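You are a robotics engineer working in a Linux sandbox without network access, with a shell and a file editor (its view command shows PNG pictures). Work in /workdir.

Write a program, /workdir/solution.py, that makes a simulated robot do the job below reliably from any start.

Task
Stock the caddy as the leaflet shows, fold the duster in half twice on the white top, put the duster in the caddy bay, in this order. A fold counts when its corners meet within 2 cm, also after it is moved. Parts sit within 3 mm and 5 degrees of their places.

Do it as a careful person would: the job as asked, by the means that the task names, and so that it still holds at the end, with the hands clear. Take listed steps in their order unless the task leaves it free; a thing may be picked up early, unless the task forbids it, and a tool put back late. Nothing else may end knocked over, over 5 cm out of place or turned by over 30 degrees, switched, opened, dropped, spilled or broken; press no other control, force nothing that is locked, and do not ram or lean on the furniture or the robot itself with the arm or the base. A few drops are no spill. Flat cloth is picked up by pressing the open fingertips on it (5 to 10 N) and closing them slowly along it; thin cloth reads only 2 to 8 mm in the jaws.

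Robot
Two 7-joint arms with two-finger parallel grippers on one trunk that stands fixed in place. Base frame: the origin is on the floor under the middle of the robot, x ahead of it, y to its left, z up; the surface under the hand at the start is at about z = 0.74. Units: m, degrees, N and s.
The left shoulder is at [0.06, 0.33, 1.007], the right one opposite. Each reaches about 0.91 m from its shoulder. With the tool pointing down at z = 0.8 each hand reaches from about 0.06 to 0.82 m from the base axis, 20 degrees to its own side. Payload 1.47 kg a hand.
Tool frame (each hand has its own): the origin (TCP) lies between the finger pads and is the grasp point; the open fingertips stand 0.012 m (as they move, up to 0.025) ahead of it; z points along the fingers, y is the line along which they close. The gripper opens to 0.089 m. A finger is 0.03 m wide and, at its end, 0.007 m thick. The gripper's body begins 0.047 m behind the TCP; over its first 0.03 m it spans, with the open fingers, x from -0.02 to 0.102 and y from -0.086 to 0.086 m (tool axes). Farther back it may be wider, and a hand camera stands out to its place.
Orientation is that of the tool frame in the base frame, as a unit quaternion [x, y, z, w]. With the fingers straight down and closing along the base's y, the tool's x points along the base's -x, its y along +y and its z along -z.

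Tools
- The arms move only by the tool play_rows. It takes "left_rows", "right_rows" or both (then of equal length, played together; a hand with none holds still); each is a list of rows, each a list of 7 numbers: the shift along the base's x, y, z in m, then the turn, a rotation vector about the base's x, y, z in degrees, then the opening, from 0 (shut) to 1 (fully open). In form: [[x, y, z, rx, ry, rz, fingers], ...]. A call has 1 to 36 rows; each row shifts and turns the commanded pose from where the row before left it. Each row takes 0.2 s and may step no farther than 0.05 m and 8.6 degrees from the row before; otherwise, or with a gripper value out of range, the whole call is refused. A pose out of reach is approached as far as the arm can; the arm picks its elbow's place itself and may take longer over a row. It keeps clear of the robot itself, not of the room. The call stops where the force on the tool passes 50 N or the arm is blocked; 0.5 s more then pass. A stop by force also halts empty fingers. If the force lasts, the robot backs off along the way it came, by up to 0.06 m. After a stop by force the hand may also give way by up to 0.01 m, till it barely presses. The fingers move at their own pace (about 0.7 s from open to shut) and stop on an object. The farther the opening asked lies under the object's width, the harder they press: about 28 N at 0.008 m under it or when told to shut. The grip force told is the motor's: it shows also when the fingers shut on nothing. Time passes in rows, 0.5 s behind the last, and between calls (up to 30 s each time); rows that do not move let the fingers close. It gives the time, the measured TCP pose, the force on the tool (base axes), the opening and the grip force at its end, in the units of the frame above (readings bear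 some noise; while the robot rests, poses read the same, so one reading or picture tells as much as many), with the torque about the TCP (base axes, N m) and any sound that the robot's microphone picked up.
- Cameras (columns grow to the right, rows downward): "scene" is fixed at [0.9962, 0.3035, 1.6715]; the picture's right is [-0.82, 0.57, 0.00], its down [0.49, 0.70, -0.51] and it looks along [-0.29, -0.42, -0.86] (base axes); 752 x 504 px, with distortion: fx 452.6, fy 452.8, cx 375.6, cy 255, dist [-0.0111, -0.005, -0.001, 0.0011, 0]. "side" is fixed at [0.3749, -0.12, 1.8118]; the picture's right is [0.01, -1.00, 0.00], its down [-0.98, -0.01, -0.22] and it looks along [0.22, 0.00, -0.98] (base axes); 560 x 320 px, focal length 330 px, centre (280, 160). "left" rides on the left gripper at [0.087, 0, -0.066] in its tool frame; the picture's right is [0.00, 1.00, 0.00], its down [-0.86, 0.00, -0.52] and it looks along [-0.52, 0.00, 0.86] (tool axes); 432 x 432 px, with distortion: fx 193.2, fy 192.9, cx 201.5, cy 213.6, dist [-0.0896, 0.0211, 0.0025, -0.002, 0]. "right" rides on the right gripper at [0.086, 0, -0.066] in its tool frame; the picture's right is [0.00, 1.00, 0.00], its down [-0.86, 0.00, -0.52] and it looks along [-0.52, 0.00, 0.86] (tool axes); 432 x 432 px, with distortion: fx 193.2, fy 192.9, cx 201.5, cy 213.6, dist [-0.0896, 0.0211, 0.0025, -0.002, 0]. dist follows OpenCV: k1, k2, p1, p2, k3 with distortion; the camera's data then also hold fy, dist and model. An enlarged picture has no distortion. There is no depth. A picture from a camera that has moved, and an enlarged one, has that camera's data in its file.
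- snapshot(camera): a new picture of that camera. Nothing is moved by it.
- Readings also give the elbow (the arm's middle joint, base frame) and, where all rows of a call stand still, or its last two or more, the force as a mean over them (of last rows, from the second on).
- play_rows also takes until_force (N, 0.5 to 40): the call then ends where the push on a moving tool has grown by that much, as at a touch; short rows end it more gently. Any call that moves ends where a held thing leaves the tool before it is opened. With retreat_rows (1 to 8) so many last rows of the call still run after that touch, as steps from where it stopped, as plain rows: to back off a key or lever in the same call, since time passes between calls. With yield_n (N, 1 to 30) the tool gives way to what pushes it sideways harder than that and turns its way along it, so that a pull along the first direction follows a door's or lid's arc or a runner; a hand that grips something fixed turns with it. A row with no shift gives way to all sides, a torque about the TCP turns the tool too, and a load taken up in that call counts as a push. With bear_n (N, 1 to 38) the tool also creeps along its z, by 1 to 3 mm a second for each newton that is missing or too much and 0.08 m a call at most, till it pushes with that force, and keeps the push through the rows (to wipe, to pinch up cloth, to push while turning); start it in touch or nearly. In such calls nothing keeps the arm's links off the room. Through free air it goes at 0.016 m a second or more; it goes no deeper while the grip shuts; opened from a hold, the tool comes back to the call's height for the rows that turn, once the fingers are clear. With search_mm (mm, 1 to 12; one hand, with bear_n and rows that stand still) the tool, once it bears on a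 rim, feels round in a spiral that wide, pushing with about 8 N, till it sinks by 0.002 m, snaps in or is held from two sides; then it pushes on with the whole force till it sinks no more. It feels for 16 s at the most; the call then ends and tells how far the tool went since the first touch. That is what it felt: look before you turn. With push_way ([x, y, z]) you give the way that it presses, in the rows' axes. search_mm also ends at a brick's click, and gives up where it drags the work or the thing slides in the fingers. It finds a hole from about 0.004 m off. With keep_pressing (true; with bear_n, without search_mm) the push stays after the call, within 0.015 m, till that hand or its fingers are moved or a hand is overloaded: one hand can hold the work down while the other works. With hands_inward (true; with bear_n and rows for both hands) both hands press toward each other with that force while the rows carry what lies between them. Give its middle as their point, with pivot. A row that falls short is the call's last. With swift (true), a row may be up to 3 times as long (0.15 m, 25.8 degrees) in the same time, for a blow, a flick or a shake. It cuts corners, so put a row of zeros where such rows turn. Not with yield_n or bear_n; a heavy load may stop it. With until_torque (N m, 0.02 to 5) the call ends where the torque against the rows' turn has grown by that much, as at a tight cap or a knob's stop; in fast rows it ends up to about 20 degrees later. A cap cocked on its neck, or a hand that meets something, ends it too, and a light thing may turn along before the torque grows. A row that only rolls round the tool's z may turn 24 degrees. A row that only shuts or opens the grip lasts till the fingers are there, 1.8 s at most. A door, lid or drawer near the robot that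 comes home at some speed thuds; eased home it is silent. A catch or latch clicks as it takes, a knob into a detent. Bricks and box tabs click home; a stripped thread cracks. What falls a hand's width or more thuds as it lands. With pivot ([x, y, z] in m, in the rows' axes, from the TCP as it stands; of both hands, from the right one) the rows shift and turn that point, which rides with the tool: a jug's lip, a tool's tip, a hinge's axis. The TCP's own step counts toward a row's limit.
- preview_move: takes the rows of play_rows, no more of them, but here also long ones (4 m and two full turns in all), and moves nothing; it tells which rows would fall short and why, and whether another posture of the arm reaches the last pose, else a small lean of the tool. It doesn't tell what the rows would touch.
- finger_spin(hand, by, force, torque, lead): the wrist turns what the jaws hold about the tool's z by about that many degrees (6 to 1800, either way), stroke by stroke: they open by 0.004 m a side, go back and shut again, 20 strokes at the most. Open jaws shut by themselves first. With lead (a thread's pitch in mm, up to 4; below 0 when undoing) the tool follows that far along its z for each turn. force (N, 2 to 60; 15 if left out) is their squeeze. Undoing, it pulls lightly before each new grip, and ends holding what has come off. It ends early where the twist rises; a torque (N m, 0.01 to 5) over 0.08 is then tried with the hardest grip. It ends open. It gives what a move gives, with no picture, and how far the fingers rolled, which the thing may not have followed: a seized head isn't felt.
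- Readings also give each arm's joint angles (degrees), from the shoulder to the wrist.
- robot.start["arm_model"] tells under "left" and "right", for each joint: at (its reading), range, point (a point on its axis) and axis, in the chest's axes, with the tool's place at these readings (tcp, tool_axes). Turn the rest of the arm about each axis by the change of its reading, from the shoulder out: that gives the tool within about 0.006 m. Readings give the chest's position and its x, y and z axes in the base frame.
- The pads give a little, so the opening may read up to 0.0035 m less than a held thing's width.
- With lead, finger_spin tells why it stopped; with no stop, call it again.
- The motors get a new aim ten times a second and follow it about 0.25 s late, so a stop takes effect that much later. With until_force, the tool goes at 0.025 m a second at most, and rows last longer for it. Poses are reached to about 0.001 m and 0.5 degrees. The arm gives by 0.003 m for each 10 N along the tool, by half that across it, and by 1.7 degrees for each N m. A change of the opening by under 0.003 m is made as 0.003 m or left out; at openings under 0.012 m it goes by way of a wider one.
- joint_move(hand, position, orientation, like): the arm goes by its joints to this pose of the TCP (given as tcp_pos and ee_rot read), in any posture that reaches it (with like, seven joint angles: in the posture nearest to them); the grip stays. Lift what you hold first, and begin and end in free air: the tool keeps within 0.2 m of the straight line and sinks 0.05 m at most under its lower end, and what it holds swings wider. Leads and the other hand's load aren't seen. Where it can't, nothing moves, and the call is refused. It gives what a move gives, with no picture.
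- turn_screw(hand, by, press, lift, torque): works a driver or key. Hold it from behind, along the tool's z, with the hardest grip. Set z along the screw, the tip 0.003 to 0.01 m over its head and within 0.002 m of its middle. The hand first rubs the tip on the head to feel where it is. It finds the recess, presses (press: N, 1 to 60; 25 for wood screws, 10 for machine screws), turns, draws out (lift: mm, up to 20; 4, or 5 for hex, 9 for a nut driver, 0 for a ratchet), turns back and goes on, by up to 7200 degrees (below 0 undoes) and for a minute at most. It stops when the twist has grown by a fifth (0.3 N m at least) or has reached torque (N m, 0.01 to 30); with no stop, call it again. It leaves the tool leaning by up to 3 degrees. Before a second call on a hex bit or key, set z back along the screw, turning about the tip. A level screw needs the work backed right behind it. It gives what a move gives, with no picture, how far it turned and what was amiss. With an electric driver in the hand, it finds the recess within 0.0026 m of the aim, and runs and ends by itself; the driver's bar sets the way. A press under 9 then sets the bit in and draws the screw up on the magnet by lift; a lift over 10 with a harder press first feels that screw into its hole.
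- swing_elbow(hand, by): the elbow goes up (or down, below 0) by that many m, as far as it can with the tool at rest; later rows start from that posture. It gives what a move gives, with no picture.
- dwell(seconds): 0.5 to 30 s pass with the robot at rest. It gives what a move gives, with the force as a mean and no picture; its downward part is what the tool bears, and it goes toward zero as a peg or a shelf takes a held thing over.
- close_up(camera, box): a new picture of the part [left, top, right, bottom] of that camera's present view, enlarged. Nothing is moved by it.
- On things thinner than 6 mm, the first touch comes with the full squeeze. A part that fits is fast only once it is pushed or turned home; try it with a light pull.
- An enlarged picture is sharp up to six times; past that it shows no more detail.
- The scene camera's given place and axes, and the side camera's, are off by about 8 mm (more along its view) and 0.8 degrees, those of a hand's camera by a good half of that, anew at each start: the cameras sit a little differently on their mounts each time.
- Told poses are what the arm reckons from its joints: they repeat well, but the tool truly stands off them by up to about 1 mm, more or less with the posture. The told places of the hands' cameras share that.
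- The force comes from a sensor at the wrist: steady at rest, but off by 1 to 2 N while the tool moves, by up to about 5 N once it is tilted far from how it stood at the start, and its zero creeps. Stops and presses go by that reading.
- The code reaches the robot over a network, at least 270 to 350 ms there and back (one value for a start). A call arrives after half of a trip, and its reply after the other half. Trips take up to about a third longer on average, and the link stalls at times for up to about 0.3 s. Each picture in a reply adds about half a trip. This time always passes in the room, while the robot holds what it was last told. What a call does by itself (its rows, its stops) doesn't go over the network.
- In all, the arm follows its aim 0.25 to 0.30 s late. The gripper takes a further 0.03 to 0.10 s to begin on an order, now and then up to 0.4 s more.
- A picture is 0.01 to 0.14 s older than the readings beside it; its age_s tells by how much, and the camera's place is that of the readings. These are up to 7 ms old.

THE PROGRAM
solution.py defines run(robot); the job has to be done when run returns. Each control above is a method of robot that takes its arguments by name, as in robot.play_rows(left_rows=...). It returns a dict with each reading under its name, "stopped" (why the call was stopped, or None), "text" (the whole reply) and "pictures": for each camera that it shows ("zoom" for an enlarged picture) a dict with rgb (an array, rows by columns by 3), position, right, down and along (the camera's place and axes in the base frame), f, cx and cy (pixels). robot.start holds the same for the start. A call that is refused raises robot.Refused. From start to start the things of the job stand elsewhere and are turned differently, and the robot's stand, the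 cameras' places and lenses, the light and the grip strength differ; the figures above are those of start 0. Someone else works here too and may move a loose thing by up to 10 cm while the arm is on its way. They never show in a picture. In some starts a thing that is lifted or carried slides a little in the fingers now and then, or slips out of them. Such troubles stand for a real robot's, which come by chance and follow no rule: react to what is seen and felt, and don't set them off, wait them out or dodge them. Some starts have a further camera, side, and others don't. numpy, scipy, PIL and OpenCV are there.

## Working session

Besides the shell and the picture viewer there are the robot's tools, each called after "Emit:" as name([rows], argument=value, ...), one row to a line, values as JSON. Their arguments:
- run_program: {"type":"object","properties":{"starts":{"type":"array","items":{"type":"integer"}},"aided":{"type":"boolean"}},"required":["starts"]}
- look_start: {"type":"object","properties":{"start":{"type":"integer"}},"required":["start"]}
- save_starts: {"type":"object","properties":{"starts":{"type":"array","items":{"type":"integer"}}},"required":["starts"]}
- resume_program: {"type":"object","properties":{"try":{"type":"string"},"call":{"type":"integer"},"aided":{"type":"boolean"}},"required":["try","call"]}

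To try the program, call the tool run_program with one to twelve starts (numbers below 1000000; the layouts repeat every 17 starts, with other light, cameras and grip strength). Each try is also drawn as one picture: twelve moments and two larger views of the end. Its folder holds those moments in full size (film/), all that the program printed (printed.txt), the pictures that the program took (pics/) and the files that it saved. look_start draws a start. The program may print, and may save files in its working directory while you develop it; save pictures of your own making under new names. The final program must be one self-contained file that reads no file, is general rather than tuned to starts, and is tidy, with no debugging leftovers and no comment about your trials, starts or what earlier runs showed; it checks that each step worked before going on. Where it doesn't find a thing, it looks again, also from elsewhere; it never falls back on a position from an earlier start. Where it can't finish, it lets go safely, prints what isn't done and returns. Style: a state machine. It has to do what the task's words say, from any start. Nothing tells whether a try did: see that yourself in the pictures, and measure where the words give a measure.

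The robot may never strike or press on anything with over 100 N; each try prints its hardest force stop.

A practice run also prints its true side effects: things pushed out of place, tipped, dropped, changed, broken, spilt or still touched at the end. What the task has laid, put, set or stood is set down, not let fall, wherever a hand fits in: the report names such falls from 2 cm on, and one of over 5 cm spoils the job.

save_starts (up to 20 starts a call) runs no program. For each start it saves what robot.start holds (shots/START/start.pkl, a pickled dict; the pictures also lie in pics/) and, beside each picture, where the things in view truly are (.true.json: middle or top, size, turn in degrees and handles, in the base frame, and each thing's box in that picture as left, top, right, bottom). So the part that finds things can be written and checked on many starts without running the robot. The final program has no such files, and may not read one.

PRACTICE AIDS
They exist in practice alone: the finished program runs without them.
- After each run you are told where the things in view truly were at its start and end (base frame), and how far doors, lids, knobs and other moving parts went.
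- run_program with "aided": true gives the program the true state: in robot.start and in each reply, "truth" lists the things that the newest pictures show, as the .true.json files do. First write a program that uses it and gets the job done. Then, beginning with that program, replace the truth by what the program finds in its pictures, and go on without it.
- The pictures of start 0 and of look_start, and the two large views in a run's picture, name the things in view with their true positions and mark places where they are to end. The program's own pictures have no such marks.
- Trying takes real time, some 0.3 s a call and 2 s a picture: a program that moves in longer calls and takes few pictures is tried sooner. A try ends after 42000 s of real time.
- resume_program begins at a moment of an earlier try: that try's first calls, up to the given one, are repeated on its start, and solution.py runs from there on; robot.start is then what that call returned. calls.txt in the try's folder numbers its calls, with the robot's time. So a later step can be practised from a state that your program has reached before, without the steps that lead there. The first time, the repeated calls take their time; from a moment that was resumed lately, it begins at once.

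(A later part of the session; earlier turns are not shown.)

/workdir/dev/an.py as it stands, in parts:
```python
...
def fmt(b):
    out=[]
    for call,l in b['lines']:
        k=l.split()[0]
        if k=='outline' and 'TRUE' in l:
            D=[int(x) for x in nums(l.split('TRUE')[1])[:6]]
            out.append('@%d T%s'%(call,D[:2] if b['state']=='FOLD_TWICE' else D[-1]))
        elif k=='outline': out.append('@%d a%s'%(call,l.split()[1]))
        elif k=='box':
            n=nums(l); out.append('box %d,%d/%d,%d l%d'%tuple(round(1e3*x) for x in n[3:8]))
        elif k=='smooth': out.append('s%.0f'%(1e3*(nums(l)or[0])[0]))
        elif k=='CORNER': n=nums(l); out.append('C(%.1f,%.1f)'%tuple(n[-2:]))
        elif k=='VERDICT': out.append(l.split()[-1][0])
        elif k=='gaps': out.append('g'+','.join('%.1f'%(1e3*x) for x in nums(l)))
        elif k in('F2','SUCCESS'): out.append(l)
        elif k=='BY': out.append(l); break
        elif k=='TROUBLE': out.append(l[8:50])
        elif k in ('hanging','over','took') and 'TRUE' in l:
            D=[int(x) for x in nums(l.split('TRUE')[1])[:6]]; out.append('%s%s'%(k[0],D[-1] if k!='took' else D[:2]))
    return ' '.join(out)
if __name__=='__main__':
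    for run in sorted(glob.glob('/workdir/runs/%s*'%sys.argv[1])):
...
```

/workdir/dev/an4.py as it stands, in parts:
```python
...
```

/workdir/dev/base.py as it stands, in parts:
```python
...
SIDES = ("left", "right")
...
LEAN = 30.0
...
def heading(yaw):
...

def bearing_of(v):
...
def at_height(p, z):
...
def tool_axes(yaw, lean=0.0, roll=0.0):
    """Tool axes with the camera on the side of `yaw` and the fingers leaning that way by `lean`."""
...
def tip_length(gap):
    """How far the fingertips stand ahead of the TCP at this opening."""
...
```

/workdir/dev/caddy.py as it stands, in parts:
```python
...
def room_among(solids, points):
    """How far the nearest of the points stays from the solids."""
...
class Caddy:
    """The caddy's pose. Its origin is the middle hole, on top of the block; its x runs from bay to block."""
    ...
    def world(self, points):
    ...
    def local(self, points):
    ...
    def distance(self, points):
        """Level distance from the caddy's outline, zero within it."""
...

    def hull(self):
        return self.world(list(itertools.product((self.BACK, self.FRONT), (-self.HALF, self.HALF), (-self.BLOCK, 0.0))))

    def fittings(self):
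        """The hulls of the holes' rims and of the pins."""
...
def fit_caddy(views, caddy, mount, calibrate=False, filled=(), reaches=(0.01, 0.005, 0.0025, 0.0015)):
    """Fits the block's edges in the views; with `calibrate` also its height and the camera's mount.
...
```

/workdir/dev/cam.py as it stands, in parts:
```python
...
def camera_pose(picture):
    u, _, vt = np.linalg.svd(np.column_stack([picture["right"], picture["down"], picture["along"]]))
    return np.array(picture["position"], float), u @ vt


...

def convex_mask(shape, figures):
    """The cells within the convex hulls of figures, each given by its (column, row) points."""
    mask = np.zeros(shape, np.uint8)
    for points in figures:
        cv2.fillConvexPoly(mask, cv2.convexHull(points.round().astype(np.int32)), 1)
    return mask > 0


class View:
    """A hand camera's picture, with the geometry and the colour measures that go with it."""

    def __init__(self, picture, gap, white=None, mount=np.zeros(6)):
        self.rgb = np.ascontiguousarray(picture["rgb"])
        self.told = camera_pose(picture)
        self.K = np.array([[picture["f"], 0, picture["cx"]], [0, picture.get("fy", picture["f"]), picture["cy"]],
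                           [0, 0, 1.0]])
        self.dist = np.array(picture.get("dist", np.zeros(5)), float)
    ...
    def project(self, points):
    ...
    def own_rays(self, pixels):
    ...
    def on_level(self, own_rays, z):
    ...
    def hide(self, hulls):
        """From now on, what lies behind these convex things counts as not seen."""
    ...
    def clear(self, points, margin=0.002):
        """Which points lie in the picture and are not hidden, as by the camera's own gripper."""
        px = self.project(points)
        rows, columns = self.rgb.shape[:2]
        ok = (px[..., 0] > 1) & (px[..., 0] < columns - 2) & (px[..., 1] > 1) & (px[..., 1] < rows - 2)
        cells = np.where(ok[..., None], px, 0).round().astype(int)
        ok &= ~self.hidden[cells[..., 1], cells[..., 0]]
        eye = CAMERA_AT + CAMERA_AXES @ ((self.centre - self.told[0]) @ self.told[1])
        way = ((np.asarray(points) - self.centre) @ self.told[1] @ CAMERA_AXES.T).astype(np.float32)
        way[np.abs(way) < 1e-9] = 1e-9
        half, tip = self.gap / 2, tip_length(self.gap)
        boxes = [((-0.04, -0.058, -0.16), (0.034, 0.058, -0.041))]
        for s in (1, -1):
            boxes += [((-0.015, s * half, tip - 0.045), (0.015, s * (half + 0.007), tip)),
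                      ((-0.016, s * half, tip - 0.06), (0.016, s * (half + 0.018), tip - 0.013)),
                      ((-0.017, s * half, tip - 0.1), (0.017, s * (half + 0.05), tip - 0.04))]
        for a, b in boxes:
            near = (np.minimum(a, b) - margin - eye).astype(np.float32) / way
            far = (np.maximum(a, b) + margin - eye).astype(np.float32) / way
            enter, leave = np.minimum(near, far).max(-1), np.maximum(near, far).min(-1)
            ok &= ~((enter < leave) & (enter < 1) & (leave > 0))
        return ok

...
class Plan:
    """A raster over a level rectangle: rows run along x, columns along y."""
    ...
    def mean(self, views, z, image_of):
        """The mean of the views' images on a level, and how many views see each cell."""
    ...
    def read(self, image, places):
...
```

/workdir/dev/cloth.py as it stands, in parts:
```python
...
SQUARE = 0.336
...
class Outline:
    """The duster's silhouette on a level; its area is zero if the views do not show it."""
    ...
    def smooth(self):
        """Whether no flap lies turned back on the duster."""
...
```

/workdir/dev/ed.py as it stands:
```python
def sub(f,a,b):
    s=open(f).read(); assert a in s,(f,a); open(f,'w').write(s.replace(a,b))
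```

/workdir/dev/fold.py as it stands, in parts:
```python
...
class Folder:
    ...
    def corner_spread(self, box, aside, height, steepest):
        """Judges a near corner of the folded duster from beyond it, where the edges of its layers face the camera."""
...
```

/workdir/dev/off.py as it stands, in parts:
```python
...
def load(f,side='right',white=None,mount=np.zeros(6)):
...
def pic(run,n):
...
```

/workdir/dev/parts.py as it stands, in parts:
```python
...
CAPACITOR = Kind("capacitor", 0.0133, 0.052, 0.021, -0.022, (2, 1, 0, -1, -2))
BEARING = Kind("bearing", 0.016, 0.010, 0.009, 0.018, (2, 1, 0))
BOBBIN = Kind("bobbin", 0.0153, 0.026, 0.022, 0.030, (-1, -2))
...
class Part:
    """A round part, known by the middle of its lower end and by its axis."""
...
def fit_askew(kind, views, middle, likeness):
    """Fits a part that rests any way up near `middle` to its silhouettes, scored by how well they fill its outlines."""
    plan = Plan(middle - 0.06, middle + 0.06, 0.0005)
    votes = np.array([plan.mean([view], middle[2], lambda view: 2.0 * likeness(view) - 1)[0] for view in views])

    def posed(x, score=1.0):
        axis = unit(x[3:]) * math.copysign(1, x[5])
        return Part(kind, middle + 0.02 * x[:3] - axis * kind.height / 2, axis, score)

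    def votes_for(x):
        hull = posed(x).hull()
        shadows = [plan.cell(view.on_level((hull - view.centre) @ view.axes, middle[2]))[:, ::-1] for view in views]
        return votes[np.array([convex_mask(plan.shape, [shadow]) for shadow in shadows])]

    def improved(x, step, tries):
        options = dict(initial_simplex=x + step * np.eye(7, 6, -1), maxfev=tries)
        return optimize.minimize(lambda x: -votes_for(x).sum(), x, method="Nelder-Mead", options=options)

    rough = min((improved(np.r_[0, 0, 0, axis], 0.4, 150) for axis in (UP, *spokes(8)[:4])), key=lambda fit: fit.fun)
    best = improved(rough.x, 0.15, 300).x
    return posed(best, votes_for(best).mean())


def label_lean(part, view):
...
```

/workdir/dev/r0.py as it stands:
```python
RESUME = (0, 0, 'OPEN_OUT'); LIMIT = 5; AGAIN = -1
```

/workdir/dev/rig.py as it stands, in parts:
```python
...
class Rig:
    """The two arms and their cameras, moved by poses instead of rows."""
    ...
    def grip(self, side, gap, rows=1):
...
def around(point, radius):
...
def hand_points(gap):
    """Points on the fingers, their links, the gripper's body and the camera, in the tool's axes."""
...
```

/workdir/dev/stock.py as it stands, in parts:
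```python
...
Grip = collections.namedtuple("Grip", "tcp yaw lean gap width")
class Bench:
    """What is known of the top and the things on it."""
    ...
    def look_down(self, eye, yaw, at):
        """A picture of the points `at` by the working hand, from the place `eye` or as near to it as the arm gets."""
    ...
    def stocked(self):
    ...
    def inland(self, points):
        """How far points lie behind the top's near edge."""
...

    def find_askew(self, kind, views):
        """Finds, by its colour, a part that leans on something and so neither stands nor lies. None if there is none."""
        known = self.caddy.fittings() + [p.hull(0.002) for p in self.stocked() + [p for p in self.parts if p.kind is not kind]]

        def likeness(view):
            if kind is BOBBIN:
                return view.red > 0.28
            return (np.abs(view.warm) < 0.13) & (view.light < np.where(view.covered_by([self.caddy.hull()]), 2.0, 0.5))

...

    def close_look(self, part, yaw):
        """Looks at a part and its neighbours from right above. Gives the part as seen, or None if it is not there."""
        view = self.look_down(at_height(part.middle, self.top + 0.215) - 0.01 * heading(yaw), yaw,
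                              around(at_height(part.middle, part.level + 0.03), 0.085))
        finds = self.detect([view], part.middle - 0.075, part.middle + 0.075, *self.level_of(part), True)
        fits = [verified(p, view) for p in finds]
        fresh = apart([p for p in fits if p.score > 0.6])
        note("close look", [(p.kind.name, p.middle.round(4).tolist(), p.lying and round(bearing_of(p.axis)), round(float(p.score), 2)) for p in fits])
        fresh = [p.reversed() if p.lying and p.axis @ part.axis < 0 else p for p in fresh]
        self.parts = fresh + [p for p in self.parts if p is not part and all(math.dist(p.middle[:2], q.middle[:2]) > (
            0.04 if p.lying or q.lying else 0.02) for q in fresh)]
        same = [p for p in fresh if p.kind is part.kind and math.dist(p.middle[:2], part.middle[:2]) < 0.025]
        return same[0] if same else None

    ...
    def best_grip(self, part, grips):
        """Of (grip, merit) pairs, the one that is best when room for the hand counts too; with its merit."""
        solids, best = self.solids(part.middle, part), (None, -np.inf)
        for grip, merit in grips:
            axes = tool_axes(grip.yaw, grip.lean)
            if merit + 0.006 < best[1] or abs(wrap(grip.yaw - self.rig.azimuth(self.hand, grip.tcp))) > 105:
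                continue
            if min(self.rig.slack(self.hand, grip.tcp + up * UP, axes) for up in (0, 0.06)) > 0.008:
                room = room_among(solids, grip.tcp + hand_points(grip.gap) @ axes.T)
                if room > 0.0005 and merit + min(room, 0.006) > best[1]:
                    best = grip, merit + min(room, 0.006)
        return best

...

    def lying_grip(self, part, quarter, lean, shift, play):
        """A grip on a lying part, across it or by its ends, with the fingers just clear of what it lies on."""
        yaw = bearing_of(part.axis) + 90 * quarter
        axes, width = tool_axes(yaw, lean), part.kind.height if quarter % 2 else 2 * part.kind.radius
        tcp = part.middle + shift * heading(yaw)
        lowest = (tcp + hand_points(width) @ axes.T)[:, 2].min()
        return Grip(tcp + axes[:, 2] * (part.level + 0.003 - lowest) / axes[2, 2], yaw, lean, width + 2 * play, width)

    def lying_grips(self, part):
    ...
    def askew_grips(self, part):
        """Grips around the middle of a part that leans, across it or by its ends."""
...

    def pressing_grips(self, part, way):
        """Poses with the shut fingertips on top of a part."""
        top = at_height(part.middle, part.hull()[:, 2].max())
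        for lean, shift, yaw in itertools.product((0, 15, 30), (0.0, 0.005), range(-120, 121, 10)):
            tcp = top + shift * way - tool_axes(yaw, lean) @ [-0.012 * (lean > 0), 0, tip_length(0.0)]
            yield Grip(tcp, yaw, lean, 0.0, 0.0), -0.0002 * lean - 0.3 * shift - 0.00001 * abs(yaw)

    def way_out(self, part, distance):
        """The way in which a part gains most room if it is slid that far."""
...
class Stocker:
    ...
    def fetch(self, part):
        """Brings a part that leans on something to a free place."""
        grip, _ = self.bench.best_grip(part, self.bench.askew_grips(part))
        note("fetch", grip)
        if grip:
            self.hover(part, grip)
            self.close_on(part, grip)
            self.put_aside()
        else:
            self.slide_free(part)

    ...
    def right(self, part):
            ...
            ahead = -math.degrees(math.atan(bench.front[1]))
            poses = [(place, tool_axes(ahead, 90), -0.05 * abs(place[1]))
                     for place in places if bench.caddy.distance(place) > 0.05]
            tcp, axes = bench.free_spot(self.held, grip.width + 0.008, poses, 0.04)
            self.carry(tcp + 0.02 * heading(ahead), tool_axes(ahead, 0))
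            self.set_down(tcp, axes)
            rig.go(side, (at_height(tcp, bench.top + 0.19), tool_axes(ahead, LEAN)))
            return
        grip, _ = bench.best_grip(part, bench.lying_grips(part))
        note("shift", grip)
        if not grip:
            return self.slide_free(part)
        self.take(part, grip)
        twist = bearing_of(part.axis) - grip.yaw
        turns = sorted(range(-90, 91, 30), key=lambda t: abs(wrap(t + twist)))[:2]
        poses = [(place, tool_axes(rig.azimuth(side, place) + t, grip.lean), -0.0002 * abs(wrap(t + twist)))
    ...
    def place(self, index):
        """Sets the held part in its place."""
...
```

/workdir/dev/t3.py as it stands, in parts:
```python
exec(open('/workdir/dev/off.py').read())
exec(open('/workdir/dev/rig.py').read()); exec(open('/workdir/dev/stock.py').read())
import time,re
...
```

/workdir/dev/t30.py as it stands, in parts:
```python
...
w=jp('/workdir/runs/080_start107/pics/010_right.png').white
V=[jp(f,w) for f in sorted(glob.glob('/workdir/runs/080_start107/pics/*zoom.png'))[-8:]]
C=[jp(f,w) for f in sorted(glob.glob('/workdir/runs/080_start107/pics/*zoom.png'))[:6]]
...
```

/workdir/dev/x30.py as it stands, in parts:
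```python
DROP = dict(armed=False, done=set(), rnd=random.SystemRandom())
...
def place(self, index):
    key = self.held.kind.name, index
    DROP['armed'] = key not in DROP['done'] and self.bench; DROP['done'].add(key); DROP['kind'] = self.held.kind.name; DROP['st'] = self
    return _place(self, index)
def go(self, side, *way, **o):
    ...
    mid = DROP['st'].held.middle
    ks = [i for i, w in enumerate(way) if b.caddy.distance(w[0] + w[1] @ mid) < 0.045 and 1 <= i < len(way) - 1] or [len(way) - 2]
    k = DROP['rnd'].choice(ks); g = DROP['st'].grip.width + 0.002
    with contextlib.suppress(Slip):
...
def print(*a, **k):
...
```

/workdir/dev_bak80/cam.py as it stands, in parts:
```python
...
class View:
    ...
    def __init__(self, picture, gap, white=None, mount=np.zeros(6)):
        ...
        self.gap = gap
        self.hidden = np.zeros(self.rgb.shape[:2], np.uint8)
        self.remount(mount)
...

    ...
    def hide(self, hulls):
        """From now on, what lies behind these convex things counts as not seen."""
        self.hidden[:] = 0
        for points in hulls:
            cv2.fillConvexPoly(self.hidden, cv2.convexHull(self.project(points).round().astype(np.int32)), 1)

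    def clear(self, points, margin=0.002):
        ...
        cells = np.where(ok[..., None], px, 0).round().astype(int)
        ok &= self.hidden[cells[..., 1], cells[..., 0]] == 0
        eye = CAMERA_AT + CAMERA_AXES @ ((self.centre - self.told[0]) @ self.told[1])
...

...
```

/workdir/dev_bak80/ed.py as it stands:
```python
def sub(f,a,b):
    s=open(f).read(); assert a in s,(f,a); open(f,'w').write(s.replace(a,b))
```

```bash
cd /workdir/dev; for r in 79 80 81; do ./ll 081_start$r "askew|fetch|TROUBLE|play|^[0-9]+ t" 200 | grep -B1 -E "askew|fetch|TROUBLE the fing" | grep -v "^--" | awk '/askew|fetch/{print;next} /TROUBLE/{print prev} {prev=$0}' | tail -14 | sed 's/np.float64//g; s/array//; s/Grip//'; echo; done
```

```text
602 t1254.2/1112 |r[ .456 -.438 .793 ] F[1.1 1.2 . ] g22.4/0 
 # askew bearing [ .508 -.448 .798] .4 [ .457 -.469 .784] [.656 .195 .728] .514
 # fetch (tcp=([ .457,-.469,.800]),yaw=20,lean=0,gap=(.045),width=.032)
648 t1366.0/1231 |r[ .457 -.468 .800] F[1.2 1.7 .1] g22.1/0 
 # askew bearing [ .508 -.34 .798] .4 [ .459 -.301 .779] [.345 .723 .597] .514
 # fetch (tcp=([ .459,-.301,.795]),yaw=60,lean=0,gap=(.046),width=.032)
686 t1462.8/1339 |r[ .459 -.301 .795] F[1.5 1.7 .5] g21.6/0 
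 # askew bearing [ .704 -.232 .792] .406 [ .722 -.209 .749] [.599 .542 .588] .041
 # askew bearing [ .508 -.452 .798] .4 [ .457 -.473 .773] [ .755 -.276 .594] .624
 # fetch (tcp=([ .457,-.473,.789]),yaw=-20,lean=0,gap=(.045),width=.032)
739 t1582.8/1460 |r[ .457 -.472 .789] F[1.6 2. .6] g21.6/0 
 # askew bearing [ .508 -.376 .798] .391 [ .477 -.366 .741] [.410 .258 .874] .756
 # fetch (tcp=([ .477,-.366,.757]),yaw=30,lean=0,gap=(.046),width=.032)
780 t1679.8/1567 |r[ .477 -.366 .763] F[1. 2.3 1.7] g45.5/0 TOUCH 

 # askew bearing [ .508 -.456 .798] .4 [ .473 -.426 .727] [.118 .556 .822 ] .489
 # askew bearing [ .508 -.416 .798] .4 [ .469 -.400 .734] [ .264 -.366 .892 ] .540
 # fetch (tcp=([ .469,-.400,.749]),yaw=-50,lean=0,gap=(.046),width=.032)
636 t1335.7/1196 |r[ .469 -.399 .763] F[-.2 .1 .3] g46.4/0 TOUCH 
 # askew bearing [ .508 -.428 .798] .4 [ .468 -.406 .734] [.370 .571 .732] .622
 # fetch (tcp=([ .468,-.406,.75 ]),yaw=60,lean=0,gap=(.045),width=.032)
676 t1435.6/1308 |r[ .469 -.405 .763] F[-.9 .9 1.2] g45.2/0 TOUCH 
 # askew bearing [ .508 -.344 .798] .4 [ .463 -.308 .761] [.361 .746 .559 ] .487
 # askew bearing [ .508 -.424 .798] .399 [ .474 -.398 .739] [.602 .158 .782] .692
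 # fetch (tcp=([ .474,-.398,.754]),yaw=10,lean=0,gap=(.046),width=.032)
734 t1564.3/1436 |r[ .474 -.398 .755] F[ . .6 -.3] g22.0/0 
 # askew bearing [ .508 -.432 .798] .4 [ .468 -.397 .750] [.604 .230 .762] .671
 # fetch (tcp=([ .468,-.397,.766 ]),yaw=20,lean=0,gap=(.045),width=.032)
782 t1675.2/1553 |r[ .467 -.397 .765] F[-.1 .5 -.6] g22.4/0 

 # askew capacitor [ .812 -.348 .779] .798 [ .818 -.347 .781] [-.988 .000 .149] .644
 # fetch (tcp=([ .818,-.347,.798]),yaw=0,lean=15,gap=(.040),width=.026)
 # askew capacitor [ .788 -.448 .779] .75 [ .785 -.449 .781] [-.281 -.959 .005] .673
 # fetch (tcp=([ .786,-.449,.795]),yaw=-10,lean=15,gap=(.068),width=.052)
437 t919.2/844 |r[ .787 -.448 .795] F[-.2 3.2 -.3] g59.2/27 
 # askew capacitor [ .788 -.452 .779] .75 [ .785 -.451 .780] [-.260 -.965 .025] .655
 # fetch (tcp=([ .787,-.451,.795 ]),yaw=0,lean=15,gap=(.071),width=.052)
513 t1112.9/1046 |r[ .786 -.451 .794] F[-1.6 .3 -.4] g58.8/28 
 # askew capacitor [ .788 -.448 .779] .749 [ .785 -.452 .781] [-.316 -.948 .009] .650
 # fetch (tcp=([ .786,-.452,.795]),yaw=-10,lean=15,gap=(.069),width=.052)
585 t1301.7/1259 |r[ .786 -.448 .795] F[ .5 -1.8 -1.3] g59.2/28 
```

```bash
cd /workdir/dev; ./ll 081_start80 "survey" 400 | tail -2;  ./ll 081_start79 "survey" 400 | tail -2; grep -n -A40 "STATE SEARCH" /workdir/runs/081_start80/log.txt | grep pic | tail -12 | cut -d- -f2 | tr '\n' ' '; grep -n -A22 "STATE SEARCH" /workdir/runs/081_start79/log.txt | grep pic | tail -9 | cut -d- -f2| tr '\n' ' '
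```

```text
 # survey (np.float64(.494),np.float64(.0)) 157 [('bobbin',[.561,-.014,.753],np.False_,1.0),('bobbin',[.768,-.157,.753],np.False_,1.0),('capacitor',[.772,-.288,.782],-90,.72)]
 # survey (np.float64(.494),np.float64(.0)) 111 [('bobbin',[.561,-.014,.753],np.False_,1.0),('bobbin',[.768,-.157,.753],np.False_,1.0),('capacitor',[.498,.038,.754],-60,.61)]
 # survey (np.float64(.494),np.float64(.0)) 156 [('bobbin',[.645,-.042,.753],np.False_,1.0),('bobbin',[.718,-.202,.753],np.False_,1.0),('capacitor',[.762,-.268,.781],10,.69)]
 # survey (np.float64(.494),np.float64(.0)) 114 [('bobbin',[.643,-.041,.753],np.False_,1.0),('bobbin',[.718,-.202,.753],np.False_,1.0)]
753 pic right  755 pic right  757 pic right  759 pic right  761 pic right  763 pic right  765 pic right  767 pic right  772 pic right  774 pic right  776 pic right  778 pic right  720 pic right  751 pic right  757 pic right  759 pic right  761 pic right  763 pic right  765 pic right  767 pic right  769 pic right  
```

```bash
cd /workdir/dev; cp ../dev_bak80/cam.py cam.py; python3 - <<'E'
from ed import sub
import re
sub('cam.py','''        self.hidden[:] = 0
        for points in hulls:
            cv2.fillConvexPoly(self.hidden, cv2.convexHull(self.project(points).round().astype(np.int32)), 1)
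''','''        self.hidden = convex_mask(self.rgb.shape[:2], map(self.project, hulls))
''')
sub('cam.py','np.zeros(self.rgb.shape[:2], np.uint8)','np.zeros(self.rgb.shape[:2], bool)')
sub('cam.py','ok &= self.hidden[cells[..., 1], cells[..., 0]] == 0','ok &= ~self.hidden[cells[..., 1], cells[..., 0]]')
sub('cam.py','''class View:''','''def convex_mask(shape, figures):
    """The cells within the convex hulls of figures, each given by its (column, row) points."""
    mask = np.zeros(shape, np.uint8)
    for points in figures:
        cv2.fillConvexPoly(mask, cv2.convexHull(points.round().astype(np.int32)), 1)
    return mask > 0


class View:''')
sub('caddy.py','''    def hull(self):
        return self.world(list(itertools.product((self.BACK, self.FRONT), (-self.HALF, self.HALF), (-self.BLOCK, 0.0))))

''','')
s=open('stock.py').read()
a,b=s.index('    def find_askew('),s.index('    def close_look(')
s=s[:a]+'''    def likeness(self, kind, view):
        """Which pixels of a view have the colour of this kind of part: red, or grey against the wood or dark against the top."""
        if kind is BOBBIN:
            return view.red > 0.28
        rays = view.own_rays(np.dstack(np.indices(view.light.shape)[::-1]))
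        low, high = (view.on_level(rays, self.top + z) for z in (0.0, Caddy.BLOCK))
        on_wood = np.minimum(self.caddy.distance(low), self.caddy.distance(high)) == 0
        return (np.abs(view.warm) < 0.13) & (on_wood | ((view.light < 0.5) & (self.inland(low) > 0.004)))

    def find_askew(self, kind, views):
        """Finds, by its colour, a part that leans on something and so neither stands nor lies. None if there is none."""
        others = self.stocked() + [p for p in self.parts if p.kind is not kind and p.score > 0.88]
        known = self.caddy.fittings() + [p.hull(0.002) for p in others]
        likeness = functools.cache(lambda view: self.likeness(kind, view))
        for view in views:
            view.hide(known)
        plan, heights = Plan([0.3, -0.6], [0.95, 0.6], 0.004), self.top + np.arange(0.01, 0.06, 0.006)
        scores = np.array([cv2.blur(share * seen / (seen + 1), (5, 5)) * (self.caddy.local(plan.xy)[..., 0] < Caddy.FRONT)
                           for share, seen in (plan.mean(views, z, likeness) for z in heights)])
        for _ in range(3):
            layer, *cell = np.unravel_index(scores.argmax(), scores.shape)
            middle = at_height(plan.place(cell), heights[layer])
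            yaw, above = self.rig.azimuth(self.hand, middle), at_height(middle, self.top + 0.23)
            close = [self.look_down(above + away * heading(yaw + way), yaw, around(middle, 0.055))
                     for away, way in ((0.06, 0), (0.1, 90), (0.12, 180), (0.1, 270))]
            for view in close:
                view.hide(known)
            part = fit_askew(kind, close, middle, likeness)
            note("askew", kind.name, middle, scores.max(), part.middle, part.axis, part.score)
            if part.score > 0.5 and part.level > self.top - 0.005 and math.dist(part.middle, middle) < 0.035:
                self.parts = [p for p in self.parts if math.dist(p.middle, part.middle) > 0.025]
                return part
            scores *= np.linalg.norm(plan.xy - middle[:2], axis=-1) > 0.04
        return None

'''+s[b:]
a,b=s.index('    def lying_grip('),s.index('    def pressing_grips(')
s=s[:a]+'''    def fallen_grips(self, part):
        """Grips around the middle of a part that lies or leans, across it or by its ends."""
        for yaw in bearing_of(part.axis) + np.arange(-180, 180, 10):
            slant = abs(heading(yaw + 90) @ part.axis)
            width, skew = (2 * part.kind.radius, slant) if slant < 0.7 else (part.kind.height, math.sqrt(1.002 - slant ** 2))
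            ways = itertools.product((0.009, 0.005, 0.002), (0, 0.005, -0.005, 0.01, -0.01), (0, 15, LEAN, 45), (0.007, 0.004))
            for depth, shift, lean, play in ways if skew < 0.35 else ():
                axes = tool_axes(yaw, lean)
                tcp = part.middle + axes @ [shift, 0, depth - tip_length(width)]
                if (tcp + hand_points(width) @ axes.T)[:, 2].min() > part.level + 0.0025:
                    gap = np.ptp(part.hull() @ axes[:, 1]) + 2 * play
                    yield Grip(tcp, yaw, lean, gap, width), 0.6 * play + 0.5 * depth - 0.3 * abs(shift) - 0.02 * skew

    def righting_grips(self, part):
        """Grips from straight above, near a lying part's upper end, that let a quarter turn stand it up."""
        width = 2 * part.kind.radius
        tcp = at_height(part.middle + 0.0075 * part.axis, part.level + 0.003 + tip_length(width))
        return [(Grip(tcp, bearing_of(part.axis), 0, width + 2 * play, width), 0.6 * play) for play in (0.007, 0.004)]

'''+s[b:]
open('stock.py','w').write(s)
sub('stock.py','bench.lying_grips(part)','bench.fallen_grips(part)')
sub('stock.py','bench.askew_grips(part)','bench.fallen_grips(part)')
sub('stock.py','room = room_among(solids, grip.tcp + hand_points(grip.gap) @ axes.T)','room = room_among(solids, grip.tcp + np.vstack([hand_points(grip.gap), hand_points(grip.width)]) @ axes.T)')
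E
cat > t31.py <<'E'
from off import *
import time
for _f in ['rig','stock']: exec(open(_f+'.py').read())
class R:
    shoulder={'right':np.array([0.06,-0.33,1.007])}
    azimuth=Rig.azimuth; slack=Rig.slack
note=print
for run,ns in (('081_start80',range(753,768,2)),('081_start79',[751,*range(757,770,2)])):
    V=[pic(run,n) for n in ns]
    b=Bench(R()); b.caddy=Caddy([0.857,-0.375,0.768],0); b.front=(0.494,0)
    b.seated={(CAPACITOR,i) for i in range(-2,3)}|{(BEARING,2),(BEARING,1)}
    it=itertools.cycle([V[1],V[5],V[7],V[6]]); b.look_down=lambda *a: next(it)
    t=time.time()
    p=b.find_askew(BEARING,V); print(b.best_grip(p,b.fallen_grips(p)),time.time()-t)
b.seated={(CAPACITOR,i) for i in range(0,3)}
for m,a in (([.899,-.169,.7533],93),([.899,-.169,.7533],3),([.897,-.273,.7533],92),([.785,-.451,.7813],74)):
    p=Part(CAPACITOR,m-0.026*heading(a),heading(a)); print(b.best_grip(p,b.fallen_grips(p))[0],b.best_grip(p,b.pressing_grips(p,b.way_out(p,0.04)))[0])
E
python3 t31.py | sed 's/np.float64//g; s/array//g' | sed -E 's/(\.[0-9]{4})[0-9]+/\1/g'
```

```text
askew bearing [ 0.772 -0.296  0.78 ] 0.7493 [ 0.7726 -0.2968  0.7838] [ 0.2729 -0.7422  0.612 ] 0.2972
askew bearing [ 0.608 -0.24   0.756] 0.2506 [ 0.627  -0.3368  0.7742] [0.3114 0.8899 0.3333] nan
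askew bearing [ 0.804 -0.32   0.75 ] 0.2087 [ 0.8008 -0.3252  0.7724] [-0.7562 -0.6238  0.1973] 0.0<string>:198: RuntimeWarning: Mean of empty slice.
numpy/_core/_methods.py:144: RuntimeWarning: invalid value encountered in divide
  ret = ret.dtype.type(ret / rcount)
Traceback (most recent call last):
  File "/workdir/dev/t31.py", line 14, in <module>
    p=b.find_askew(BEARING,V); print(b.best_grip(p,b.fallen_grips(p)),time.time()-t)
                                     ~~~~~~~~~~~^^^^^^^^^^^^^^^^^^^^^
  File "<string>", line 229, in best_grip
AttributeError: 'NoneType' object has no attribute 'middle'
```

```bash
cd /workdir/dev; python3 - <<'E'
from ed import sub
sub('parts.py','''    best = improved(rough.x, 0.15, 300).x
    return posed(best, votes_for(best).mean())
''','''    best = improved(rough.x, 0.15, 300).x
    cast = votes_for(best)
    return posed(best, cast.sum() / max(np.count_nonzero(cast), len(cast) / 2, 1))
''')
sub('t31.py','print(b.best_grip(p,b.fallen_grips(p)),time','print(p and b.best_grip(p,b.fallen_grips(p)),time')
E
python3 t31.py | sed 's/np.float64//g; s/array//g' | sed -E 's/(\.[0-9]{4})[0-9]+/\1/g'
```

```text
askew bearing [ 0.772 -0.296  0.78 ] 0.7493 [ 0.7726 -0.2968  0.7838] [ 0.2729 -0.7422  0.612 ] 0.5945
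(None, -inf) 4.1886
askew bearing [ 0.772 -0.264  0.774] 0.7491 [ 0.7703 -0.2679  0.7796] [0.2026 0.4564 0.8664] 0.6245
(None, -inf) 4.1270
Grip(tcp=([ 0.8967, -0.1691,  0.7698]), yaw=(3.0), lean=45, gap=(0.0660), width=0.052) None
Grip(tcp=([ 0.8949, -0.1692,  0.7716]), yaw=(3.0000), lean=45, gap=(0.0400), width=0.0266) None
None None
Grip(tcp=([ 0.7749, -0.4517,  0.7996]), yaw=(4.0), lean=15, gap=(0.0717), width=0.052) Grip(tcp=([ 0.7903, -0.451 ,  0.8209]), yaw=0, lean=15, gap=0.0, width=0.0)
```

```bash
cd /workdir/dev; python3 - <<'E'
from ed import sub
sub('stock.py','(0, 0.005, -0.005, 0.01, -0.01), (0, 15, LEAN, 45)','(0, 0.006, -0.006, 0.011, -0.011), (0, 15, LEAN, 45)')
sub('stock.py','tcp = part.middle + axes @ [shift, 0, depth - tip_length(width)]','tcp = part.middle + 0.003 * part.axis[2] * part.axis + axes @ [shift, 0, depth - tip_length(width)]')
sub('x30.py',"DROP['armed'] = key not in DROP['done'] and self.bench;","DROP['armed'] = key not in DROP['done'] and (key[0] != 'capacitor' or index < -1) and self.bench;")
sub('x30.py',"< 0.045 and","< 0.025 and")
E
python3 t31.py | sed 's/np.float64//g; s/array//g' | sed -E 's/(\.[0-9]{4})[0-9]+/\1/g' | head -4;  ./mk base.py cam.py caddy.py parts.py rig.py stock.py cloth.py fold.py main.py dbg.py res.py r0.py r1.py x30.py
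```

```text
askew bearing [ 0.772 -0.296  0.78 ] 0.7493 [ 0.7726 -0.2968  0.7838] [ 0.2729 -0.7422  0.612 ] 0.5945
(Grip(tcp=([ 0.7731, -0.2979,  0.8073]), yaw=(-79.8142), lean=30.0, gap=(0.0469), width=0.032), (0.0012)) 4.2549
askew bearing [ 0.772 -0.264  0.774] 0.7491 [ 0.7703 -0.2679  0.7796] [0.2026 0.4564 0.8664] 0.6245
(Grip(tcp=([ 0.7632, -0.2747,  0.8045]), yaw=(46.0640), lean=0, gap=(0.0471), width=0.032), (0.0002)) 4.1856
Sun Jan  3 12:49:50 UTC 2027
```

Emit:
run_program(starts=[82,83,84,85], aided=true)

```text
start 82: the program ran to its end; ended at 1009 s after 510 calls; force stops 0; side effects: none; picture: runs/082_start82/film.png
truly, at the start (base frame, m): spare capacitor middle [0.552, -0.203, 0.766], turned -100.0 degrees; spare capacitor middle [0.628, -0.201, 0.766], turned -102.0 degrees; spare capacitor middle [0.653, -0.119, 0.766], turned -87.0 degrees; spare capacitor middle [0.656, 0.033, 0.766], turned -95.0 degrees; spare capacitor middle [0.713, -0.129, 0.766], turned -98.0 degrees; spare bearing middle [0.582, -0.145, 0.745], turned -76.0 degrees; spare bearing middle [0.719, -0.061, 0.745], turned -113.0 degrees; spare bearing middle [0.657, -0.068, 0.745], turned -64.0 degrees; rubber bobbin middle [0.568, -0.008, 0.753], turned -118.0 degrees; rubber bobbin middle [0.698, -0.202, 0.753], turned -98.0 degrees; duster middle [0.671, 0.211, 0.761], its own corners [[0.72, 0.25, 0.741], [0.786, 0.159, 0.742], [0.646, 0.246, 0.792], [0.588, 0.315, 0.744]], 22% lying open; white top top [0.845, -0.065, 0.74], turned -90.0 degrees; caddy bay top [0.649, -0.375, 0.746], turned -90.0 degrees
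truly, at the end (base frame, m): spare capacitor middle [0.856, -0.471, 0.772], turned 12.0 degrees; spare capacitor middle [0.855, -0.422, 0.772], turned -110.0 degrees; spare capacitor middle [0.853, -0.278, 0.772], turned -95.0 degrees; spare capacitor middle [0.854, -0.326, 0.772], turned -114.0 degrees; spare capacitor middle [0.855, -0.374, 0.772], turned -104.0 degrees; spare bearing middle [0.797, -0.375, 0.773], turned -86.0 degrees; spare bearing middle [0.795, -0.278, 0.773], turned -131.0 degrees; spare bearing middle [0.796, -0.327, 0.773], turned -131.0 degrees; rubber bobbin middle [0.797, -0.423, 0.781], turned -135.0 degrees; rubber bobbin middle [0.797, -0.47, 0.781], turned -13.0 degrees; duster middle [0.671, 0.211, 0.761], its own corners [[0.72, 0.25, 0.741], [0.786, 0.159, 0.742], [0.646, 0.246, 0.792], [0.588, 0.315, 0.744]], 22% lying open; white top top [0.845, -0.065, 0.74], turned -90.0 degrees; caddy bay top [0.647, -0.377, 0.746], turned -89.0 degrees; wooden caddy middle [0.708, -0.376, 0.769], turned -89.0 degrees
Done: the caddy is stocked and the duster lies folded in its bay.

start 83: the program ran to its end; ended at 1129 s after 565 calls; force stops 0; side effects: none; picture: runs/082_start83/film.png
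truly, at the start (base frame, m): spare capacitor middle [0.549, -0.18, 0.766], turned -81.0 degrees; spare capacitor middle [0.623, -0.212, 0.766], turned -97.0 degrees; spare capacitor middle [0.572, -0.08, 0.766], turned -71.0 degrees; spare capacitor middle [0.648, -0.065, 0.766], turned -79.0 degrees; spare capacitor middle [0.717, -0.15, 0.766], turned -108.0 degrees; spare bearing middle [0.539, -0.13, 0.745], turned -90.0 degrees; spare bearing middle [0.646, -0.133, 0.745], turned -81.0 degrees; spare bearing middle [0.736, 0.015, 0.745], turned -97.0 degrees; rubber bobbin middle [0.547, -0.019, 0.753], turned -89.0 degrees; rubber bobbin middle [0.784, -0.167, 0.753], turned -115.0 degrees; duster middle [0.671, 0.211, 0.761], its own corners [[0.72, 0.25, 0.741], [0.786, 0.159, 0.742], [0.646, 0.246, 0.792], [0.588, 0.315, 0.744]], 22% lying open; white top top [0.845, -0.065, 0.74], turned -90.0 degrees; caddy bay top [0.649, -0.375, 0.746], turned -90.0 degrees
truly, at the end (base frame, m): spare capacitor middle [0.856, -0.326, 0.772], turned -88.0 degrees; spare capacitor middle [0.855, -0.278, 0.772], turned -104.0 degrees; spare capacitor middle [0.856, -0.374, 0.772], turned -82.0 degrees; spare capacitor middle [0.855, -0.422, 0.772], turned -94.0 degrees; spare capacitor middle [0.856, -0.47, 0.772], turned 78.0 degrees; spare bearing middle [0.797, -0.278, 0.773], turned -103.0 degrees; spare bearing middle [0.797, -0.326, 0.773], turned 49.0 degrees; spare bearing middle [0.798, -0.374, 0.773], turned 163.0 degrees; rubber bobbin middle [0.797, -0.47, 0.781], turned 30.0 degrees; rubber bobbin middle [0.798, -0.422, 0.781], turned -126.0 degrees; duster middle [0.671, 0.211, 0.761], its own corners [[0.72, 0.25, 0.741], [0.786, 0.159, 0.742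], [0.646, 0.246, 0.792], [0.588, 0.315, 0.744]], 22% lying open; white top top [0.845, -0.065, 0.74], turned -90.0 degrees; caddy bay top [0.649, -0.375, 0.746], turned -90.0 degrees; wooden caddy middle [0.71, -0.375, 0.769], turned -90.0 degrees
Done: the caddy is stocked and the duster lies folded in its bay.

start 84: the program ran to its end; ended at 1220 s after 582 calls; force stops 0; side effects: none; picture: runs/082_start84/film.png
truly, at the start (base frame, m): spare capacitor middle [0.656, -0.096, 0.766], turned -75.0 degrees; spare capacitor middle [0.649, -0.203, 0.766], turned -90.0 degrees; spare capacitor middle [0.693, -0.012, 0.766], turned -108.0 degrees; spare capacitor middle [0.675, 0.042, 0.766], turned -58.0 degrees; spare capacitor middle [0.707, -0.139, 0.766], turned -62.0 degrees; spare bearing middle [0.555, -0.141, 0.745], turned -88.0 degrees; spare bearing middle [0.62, -0.151, 0.745], turned -77.0 degrees; spare bearing middle [0.719, -0.071, 0.745], turned -111.0 degrees; rubber bobbin middle [0.588, -0.086, 0.753], turned -58.0 degrees; rubber bobbin middle [0.81, -0.178, 0.753], turned -115.0 degrees; duster middle [0.671, 0.211, 0.761], its own corners [[0.72, 0.25, 0.741], [0.786, 0.159, 0.742], [0.646, 0.246, 0.792], [0.588, 0.315, 0.744]], 22% lying open; white top top [0.845, -0.065, 0.74], turned -90.0 degrees; caddy bay top [0.649, -0.375, 0.746], turned -90.0 degrees
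truly, at the end (base frame, m): spare capacitor middle [0.857, -0.327, 0.772], turned -87.0 degrees; spare capacitor middle [0.857, -0.423, 0.772], turned -99.0 degrees; spare capacitor middle [0.857, -0.375, 0.772], turned -121.0 degrees; spare capacitor middle [0.857, -0.279, 0.772], turned -75.0 degrees; spare capacitor middle [0.857, -0.471, 0.772], turned -62.0 degrees; spare bearing middle [0.799, -0.375, 0.773], turned 74.0 degrees; spare bearing middle [0.799, -0.327, 0.773], turned 139.0 degrees; spare bearing middle [0.799, -0.278, 0.773], turned -123.0 degrees; rubber bobbin middle [0.798, -0.422, 0.781], turned -70.0 degrees; rubber bobbin middle [0.799, -0.471, 0.781], turned -6.0 degrees; duster middle [0.671, 0.211, 0.761], its own corners [[0.72, 0.25, 0.741], [0.786, 0.159, 0.742], [0.646, 0.246, 0.792], [0.588, 0.315, 0.744]], 22% lying open; white top top [0.845, -0.065, 0.74], turned -90.0 degrees; caddy bay top [0.65, -0.375, 0.746], turned -90.0 degrees; wooden caddy middle [0.71, -0.375, 0.769], turned -90.0 degrees
Done: the caddy is stocked and the duster lies folded in its bay.

start 85: the program ran to its end; ended at 1018 s after 503 calls; force stops 0; side effects: none; picture: runs/082_start85/film.png
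truly, at the start (base frame, m): spare capacitor middle [0.53, -0.204, 0.766], turned -77.0 degrees; spare capacitor middle [0.597, -0.179, 0.766], turned -100.0 degrees; spare capacitor middle [0.543, -0.076, 0.766], turned -68.0 degrees; spare capacitor middle [0.641, 0.015, 0.766], turned -92.0 degrees; spare capacitor middle [0.717, -0.109, 0.766], turned -126.0 degrees; spare bearing middle [0.538, -0.142, 0.745], turned -66.0 degrees; spare bearing middle [0.692, -0.05, 0.745], turned -89.0 degrees; spare bearing middle [0.626, -0.114, 0.745], turned -80.0 degrees; rubber bobbin middle [0.56, -0.011, 0.753], turned -83.0 degrees; rubber bobbin middle [0.682, -0.19, 0.753], turned -89.0 degrees; duster middle [0.671, 0.211, 0.761], its own corners [[0.72, 0.25, 0.741], [0.786, 0.159, 0.742], [0.646, 0.246, 0.792], [0.588, 0.315, 0.744]], 22% lying open; white top top [0.845, -0.065, 0.74], turned -90.0 degrees; caddy bay top [0.649, -0.375, 0.746], turned -90.0 degrees
truly, at the end (base frame, m): spare capacitor middle [0.854, -0.471, 0.772], turned -75.0 degrees; spare capacitor middle [0.853, -0.423, 0.772], turned -105.0 degrees; spare capacitor middle [0.853, -0.375, 0.772], turned -81.0 degrees; spare capacitor middle [0.852, -0.327, 0.772], turned -108.0 degrees; spare capacitor middle [0.851, -0.28, 0.772], turned -134.0 degrees; spare bearing middle [0.793, -0.279, 0.773], turned -77.0 degrees; spare bearing middle [0.795, -0.376, 0.773], turned -117.0 degrees; spare bearing middle [0.793, -0.328, 0.773], turned 8.0 degrees; rubber bobbin middle [0.795, -0.472, 0.781], turned -96.0 degrees; rubber bobbin middle [0.794, -0.423, 0.781], turned -98.0 degrees; duster middle [0.671, 0.211, 0.761], its own corners [[0.72, 0.25, 0.741], [0.786, 0.159, 0.742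], [0.646, 0.246, 0.792], [0.588, 0.315, 0.744]], 22% lying open; white top top [0.845, -0.065, 0.74], turned -90.0 degrees; caddy bay top [0.646, -0.378, 0.746], turned -89.0 degrees; wooden caddy middle [0.706, -0.377, 0.769], turned -89.0 degrees
Done: the caddy is stocked and the duster lies folded in its bay.
```

```bash
cd /workdir/dev; python3 an4.py 082 | sed 's/OKpi OKpi OKpi OKpi//'; echo; grep -h TROUBLE /workdir/runs/082*/log.txt | sort | uniq -c
```

```text
== 082_start82 OKpi 
@98 cap .662,-.307,.76,90: S ri !ssootf ri pi OKpi 
@193 bea .708,-.232,.745,0: pi !ssootf pi OKpi 
@248 bea .656,-.068,.745,0: pi OKpi- sl pi 
@299 bea .746,-.231,.745,0: pi- sl pi OKpi 
@348 bob .726,-.299,.759,0: pi OKS pi 
@407 bob .737,-.34,.759,0: S a0.9 fe !ssootf S pi OK
== 082_start83 OKpi 
@96 cap .666,-.367,.76,90: S ri- sh ri pi OKpi 
@201 bea .745,-.2,.745,180: pi OKpi 
@241 bea .765,-.261,.779,25: pi OKS a0.5 fe pi 
@324 bea .607,-.218,.745,0: pi OKpi 
@361 bob .688,-.275,.762,90: pi OKS ri- sh ri pi 
@458 bob .655,-.27,.761,90: S a0.7 fe ri pi OK
== 082_start84 OKpi 
@92 cap .671,-.302,.76,90: S ri- sh ri pi OKpi 
@191 bea .739,-.283,.751,180: pi OKpi 
@229 bea .739,-.283,.751,180,.715,-.306,.751,180: S pi OKpi- sl S pi 
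@317 bea .734,-.354,.751,0: S a0.5 fe pi OKpi 
@394 bob .775,-.297,.787,73: pi OKS a0.9 fe ri pi 
@501 bob .68,-.298,.759,180: S a0.9 fe pi OK
== 082_start85 OKpi 
@99 cap .697,-.355,.772,0: S pi OKpi 
@146 bea .743,-.23,.745,180: pi OKpi !tfdncotp pi 
@200 bea .72,-.283,.751,180: pi OKS pi 
@256 bea .768,-.354,.778,162: S a0.5 fe pi OKpi 
@337 bob .728,-.348,.759,0: pi OKS pi 
@392 bob .736,-.416,.761,90: S a0.8 fe ri pi OK
     24   # TROUBLE dropped
      3   # TROUBLE something slipped out of the fingers
      1   # TROUBLE the fingers did not close on the part
```

```bash
cd /workdir/dev; sed -i 's/if part.score > 0.5 and part.level/if part.score > 0.35 and part.level/' stock.py; cat > an5.py <<'E'
from off import *
def jp(f,white=None,m=np.zeros(6)):
    p=json.load(open(f[:-3]+'json')); p['rgb']=cv2.imread(f)[:,:,::-1]; return View(p,0.0889,white,m)
def replay(run):
    Z=sorted(glob.glob(run+'/pics/*zoom.png'),key=lambda f:int(os.path.basename(f).split('_')[0]))
    W={s:jp(sorted(glob.glob(run+f'/pics/0??_{s}.png'))[1]).white for s in SIDES}
    c,m,s=fit_caddy([jp(f,W['right']) for f in Z[:6]],Caddy([0.857,-0.375,0.768],0),np.zeros(6),True,reaches=(0.014,0.01,0.005,0.0025,0.0015))
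    box=None
    for f in Z[50:]:
        p=json.load(open(f[:-3]+'json')); n=os.path.basename(f).split('_')[0]
        if p['position'][2]>1.07:
            bay=p['position'][1]<-0.3
            o=Outline([jp(f,W['right'],m)],0.752 if bay else 0.743); box=None
            if not o.area: continue
            a=o.area/SQUARE**2
            if not bay and 0.22<a<0.29: o=Outline(o.views,0.746)
            if 0.22<a<0.29 or 0.45<a<0.52:
                b=o.box(); w=SQUARE if a>0.4 else SQUARE/2
                if np.abs(b.size-[SQUARE/2,w]).max()<0.011 and b.lack<0.03 and abs(b.yaw)<12:
                    box=b; print('\n',n,'BAY' if bay else 'F1' if a>0.4 else 'F2','%d,%d/%d,%d l%d'%tuple(1e3*np.r_[b.size,b.outer,b.lack]+.5),'' if o.smooth() else 'rough',end=' '); continue
            print('%d'%(10*a),end='')
        elif box and p['along'][2]>-0.97:
            aside=1 if p['position'][1]>0.1 else -1
            first,second=heading(box.yaw),-aside*heading(box.yaw+90)
            corner=at_height(box.middle-(box.size[0]*first+box.size[1]*second)/2,0.748 if bay else 0.742)
            v=jp(f,W['left']) if aside>0 else jp(f,W['right'],m)
            print('C(%.0f,%.0f)'%tuple(1e3*corner_spread(v,corner,first,second)),end=' ')
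if __name__=='__main__':
    for r in sys.argv[1:]:
        print('\n==',r,end=' '); replay('/workdir/runs/'+r)
E
python3 an5.py 080_start105 080_start109 080_start110
```

```text
== 080_start105 12157754568
 404 F1 166,334/173,340 l4  C(6,5) C(2,4) 
 433 F1 163,326/170,336 l15 rough 4424447434445533333332332367
 742 F1 165,333/173,340 l7  C(5,4) C(1,18) 44222233332443333222233322222444267
 1052 F1 166,333/172,338 l7  C(1,0) C(7,18) 7
 1097 F1 167,335/174,342 l7  C(3,9) C(9,6) 
 1125 F2 177,168/182,176 l8  
 1127 F2 173,168/178,176 l8  4433358
 1227 F1 165,332/172,340 l5  C(1,2) C(7,14) 467
 1313 F1 164,334/172,340 l19  44443235742222333233322433333377
 1593 F1 164,336/171,341 l7  C(5,5) C(2,11) 223553333366467
 1775 F1 165,336/173,343 l5  C(11,8) C(1,2) 44433332222222235477
 1978 F1 166,333/175,337 l6  C(2,8) C(0,0) 
 2005 F2 170,165/175,169 l2  C(1,8) 
 2011 F2 170,165/174,170 l2  
 2020 F2 163,165/168,168 l7  
 2042 BAY 163,169/168,173 l4  C(1,12) 
== 080_start109 2123333333344332222222222223333487
 575 F1 165,330/171,334 l4  C(2,8) C(0,0) 2235477
 708 F1 164,333/169,336 l9  C(2,2) C(3,11) 43347755875477534324333335454474444333467777757777775344333333236777775444454265777775365267
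 1972 F1 165,333/170,338 l7  C(3,6) C(5,6) 44333333323333355477
 2165 F1 165,330/171,333 l5  C(3,10) C(2,1) 
 2192 F2 169,164/173,168 l3  C(8,12) 
 2198 F2 169,164/172,169 l3  
 2206 F2 159,164/163,168 l6  
 2228 BAY 165,169/170,177 l3  C(1,12) 
== 080_start110 212222333367
 354 F1 166,336/173,343 l8  C(2,2) C(4,11) 
 383 F2 171,168/176,173 l4  C(8,7) 
 389 F2 168,167/171,172 l3  265233322322222222122246587
 634 F1 166,333/174,336 l4  C(2,7) C(1,2) 467
 722 F1 167,334/174,340 l4  C(3,8) C(2,4) 4654444487
 888 F1 166,335/172,340 l4  C(3,11) C(0,0) 468
 975 F1 166,335/172,339 l5  C(4,12) C(1,0) 
 1003 F2 176,167/184,171 l8  
 1005 F2 174,166/179,171 l8  4442222355487
 1194 F1 165,334/173,337 l4  C(4,6) C(2,2) 
 1221 F2 171,165/176,169 l3  C(3,8) 
 1227 F2 171,165/176,169 l3  
 1235 F2 159,166/164,170 l5  
 1257 BAY 169,170/181,174 l4  C(8,16) 
 1263 BAY 171,170/175,173 l3  22222233365577
 1444 F1 166,332/173,338 l6  C(2,6) C(5,6) 
 1471 F2 167,171/176,178 l28  
 1473 F2 173,169/184,176 l28  36565412222223302333345535534422365367
 1876 F1 163,336/171,342 l7  C(3,3) C(4,19) 7
 1921 F1 164,336/172,341 l6  C(3,10) C(5,4) 
 1948 F2 173,165/179,169 l6  C(9,16) 
 1954 F2 171,165/177,169 l6  467
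 2021 F1 165,333/174,338 l6  C(2,14) C(5,7) 
 2048 F2 169,165/174,168 l3  C(1,14) 
 2054 F2 170,165/173,167 l3  
 2062 F2 167,165/170,168 l8  
 2070 F2 161,166/164,170 l11  
 2092 BAY 166,168/174,172 l3  C(2,14) 
```

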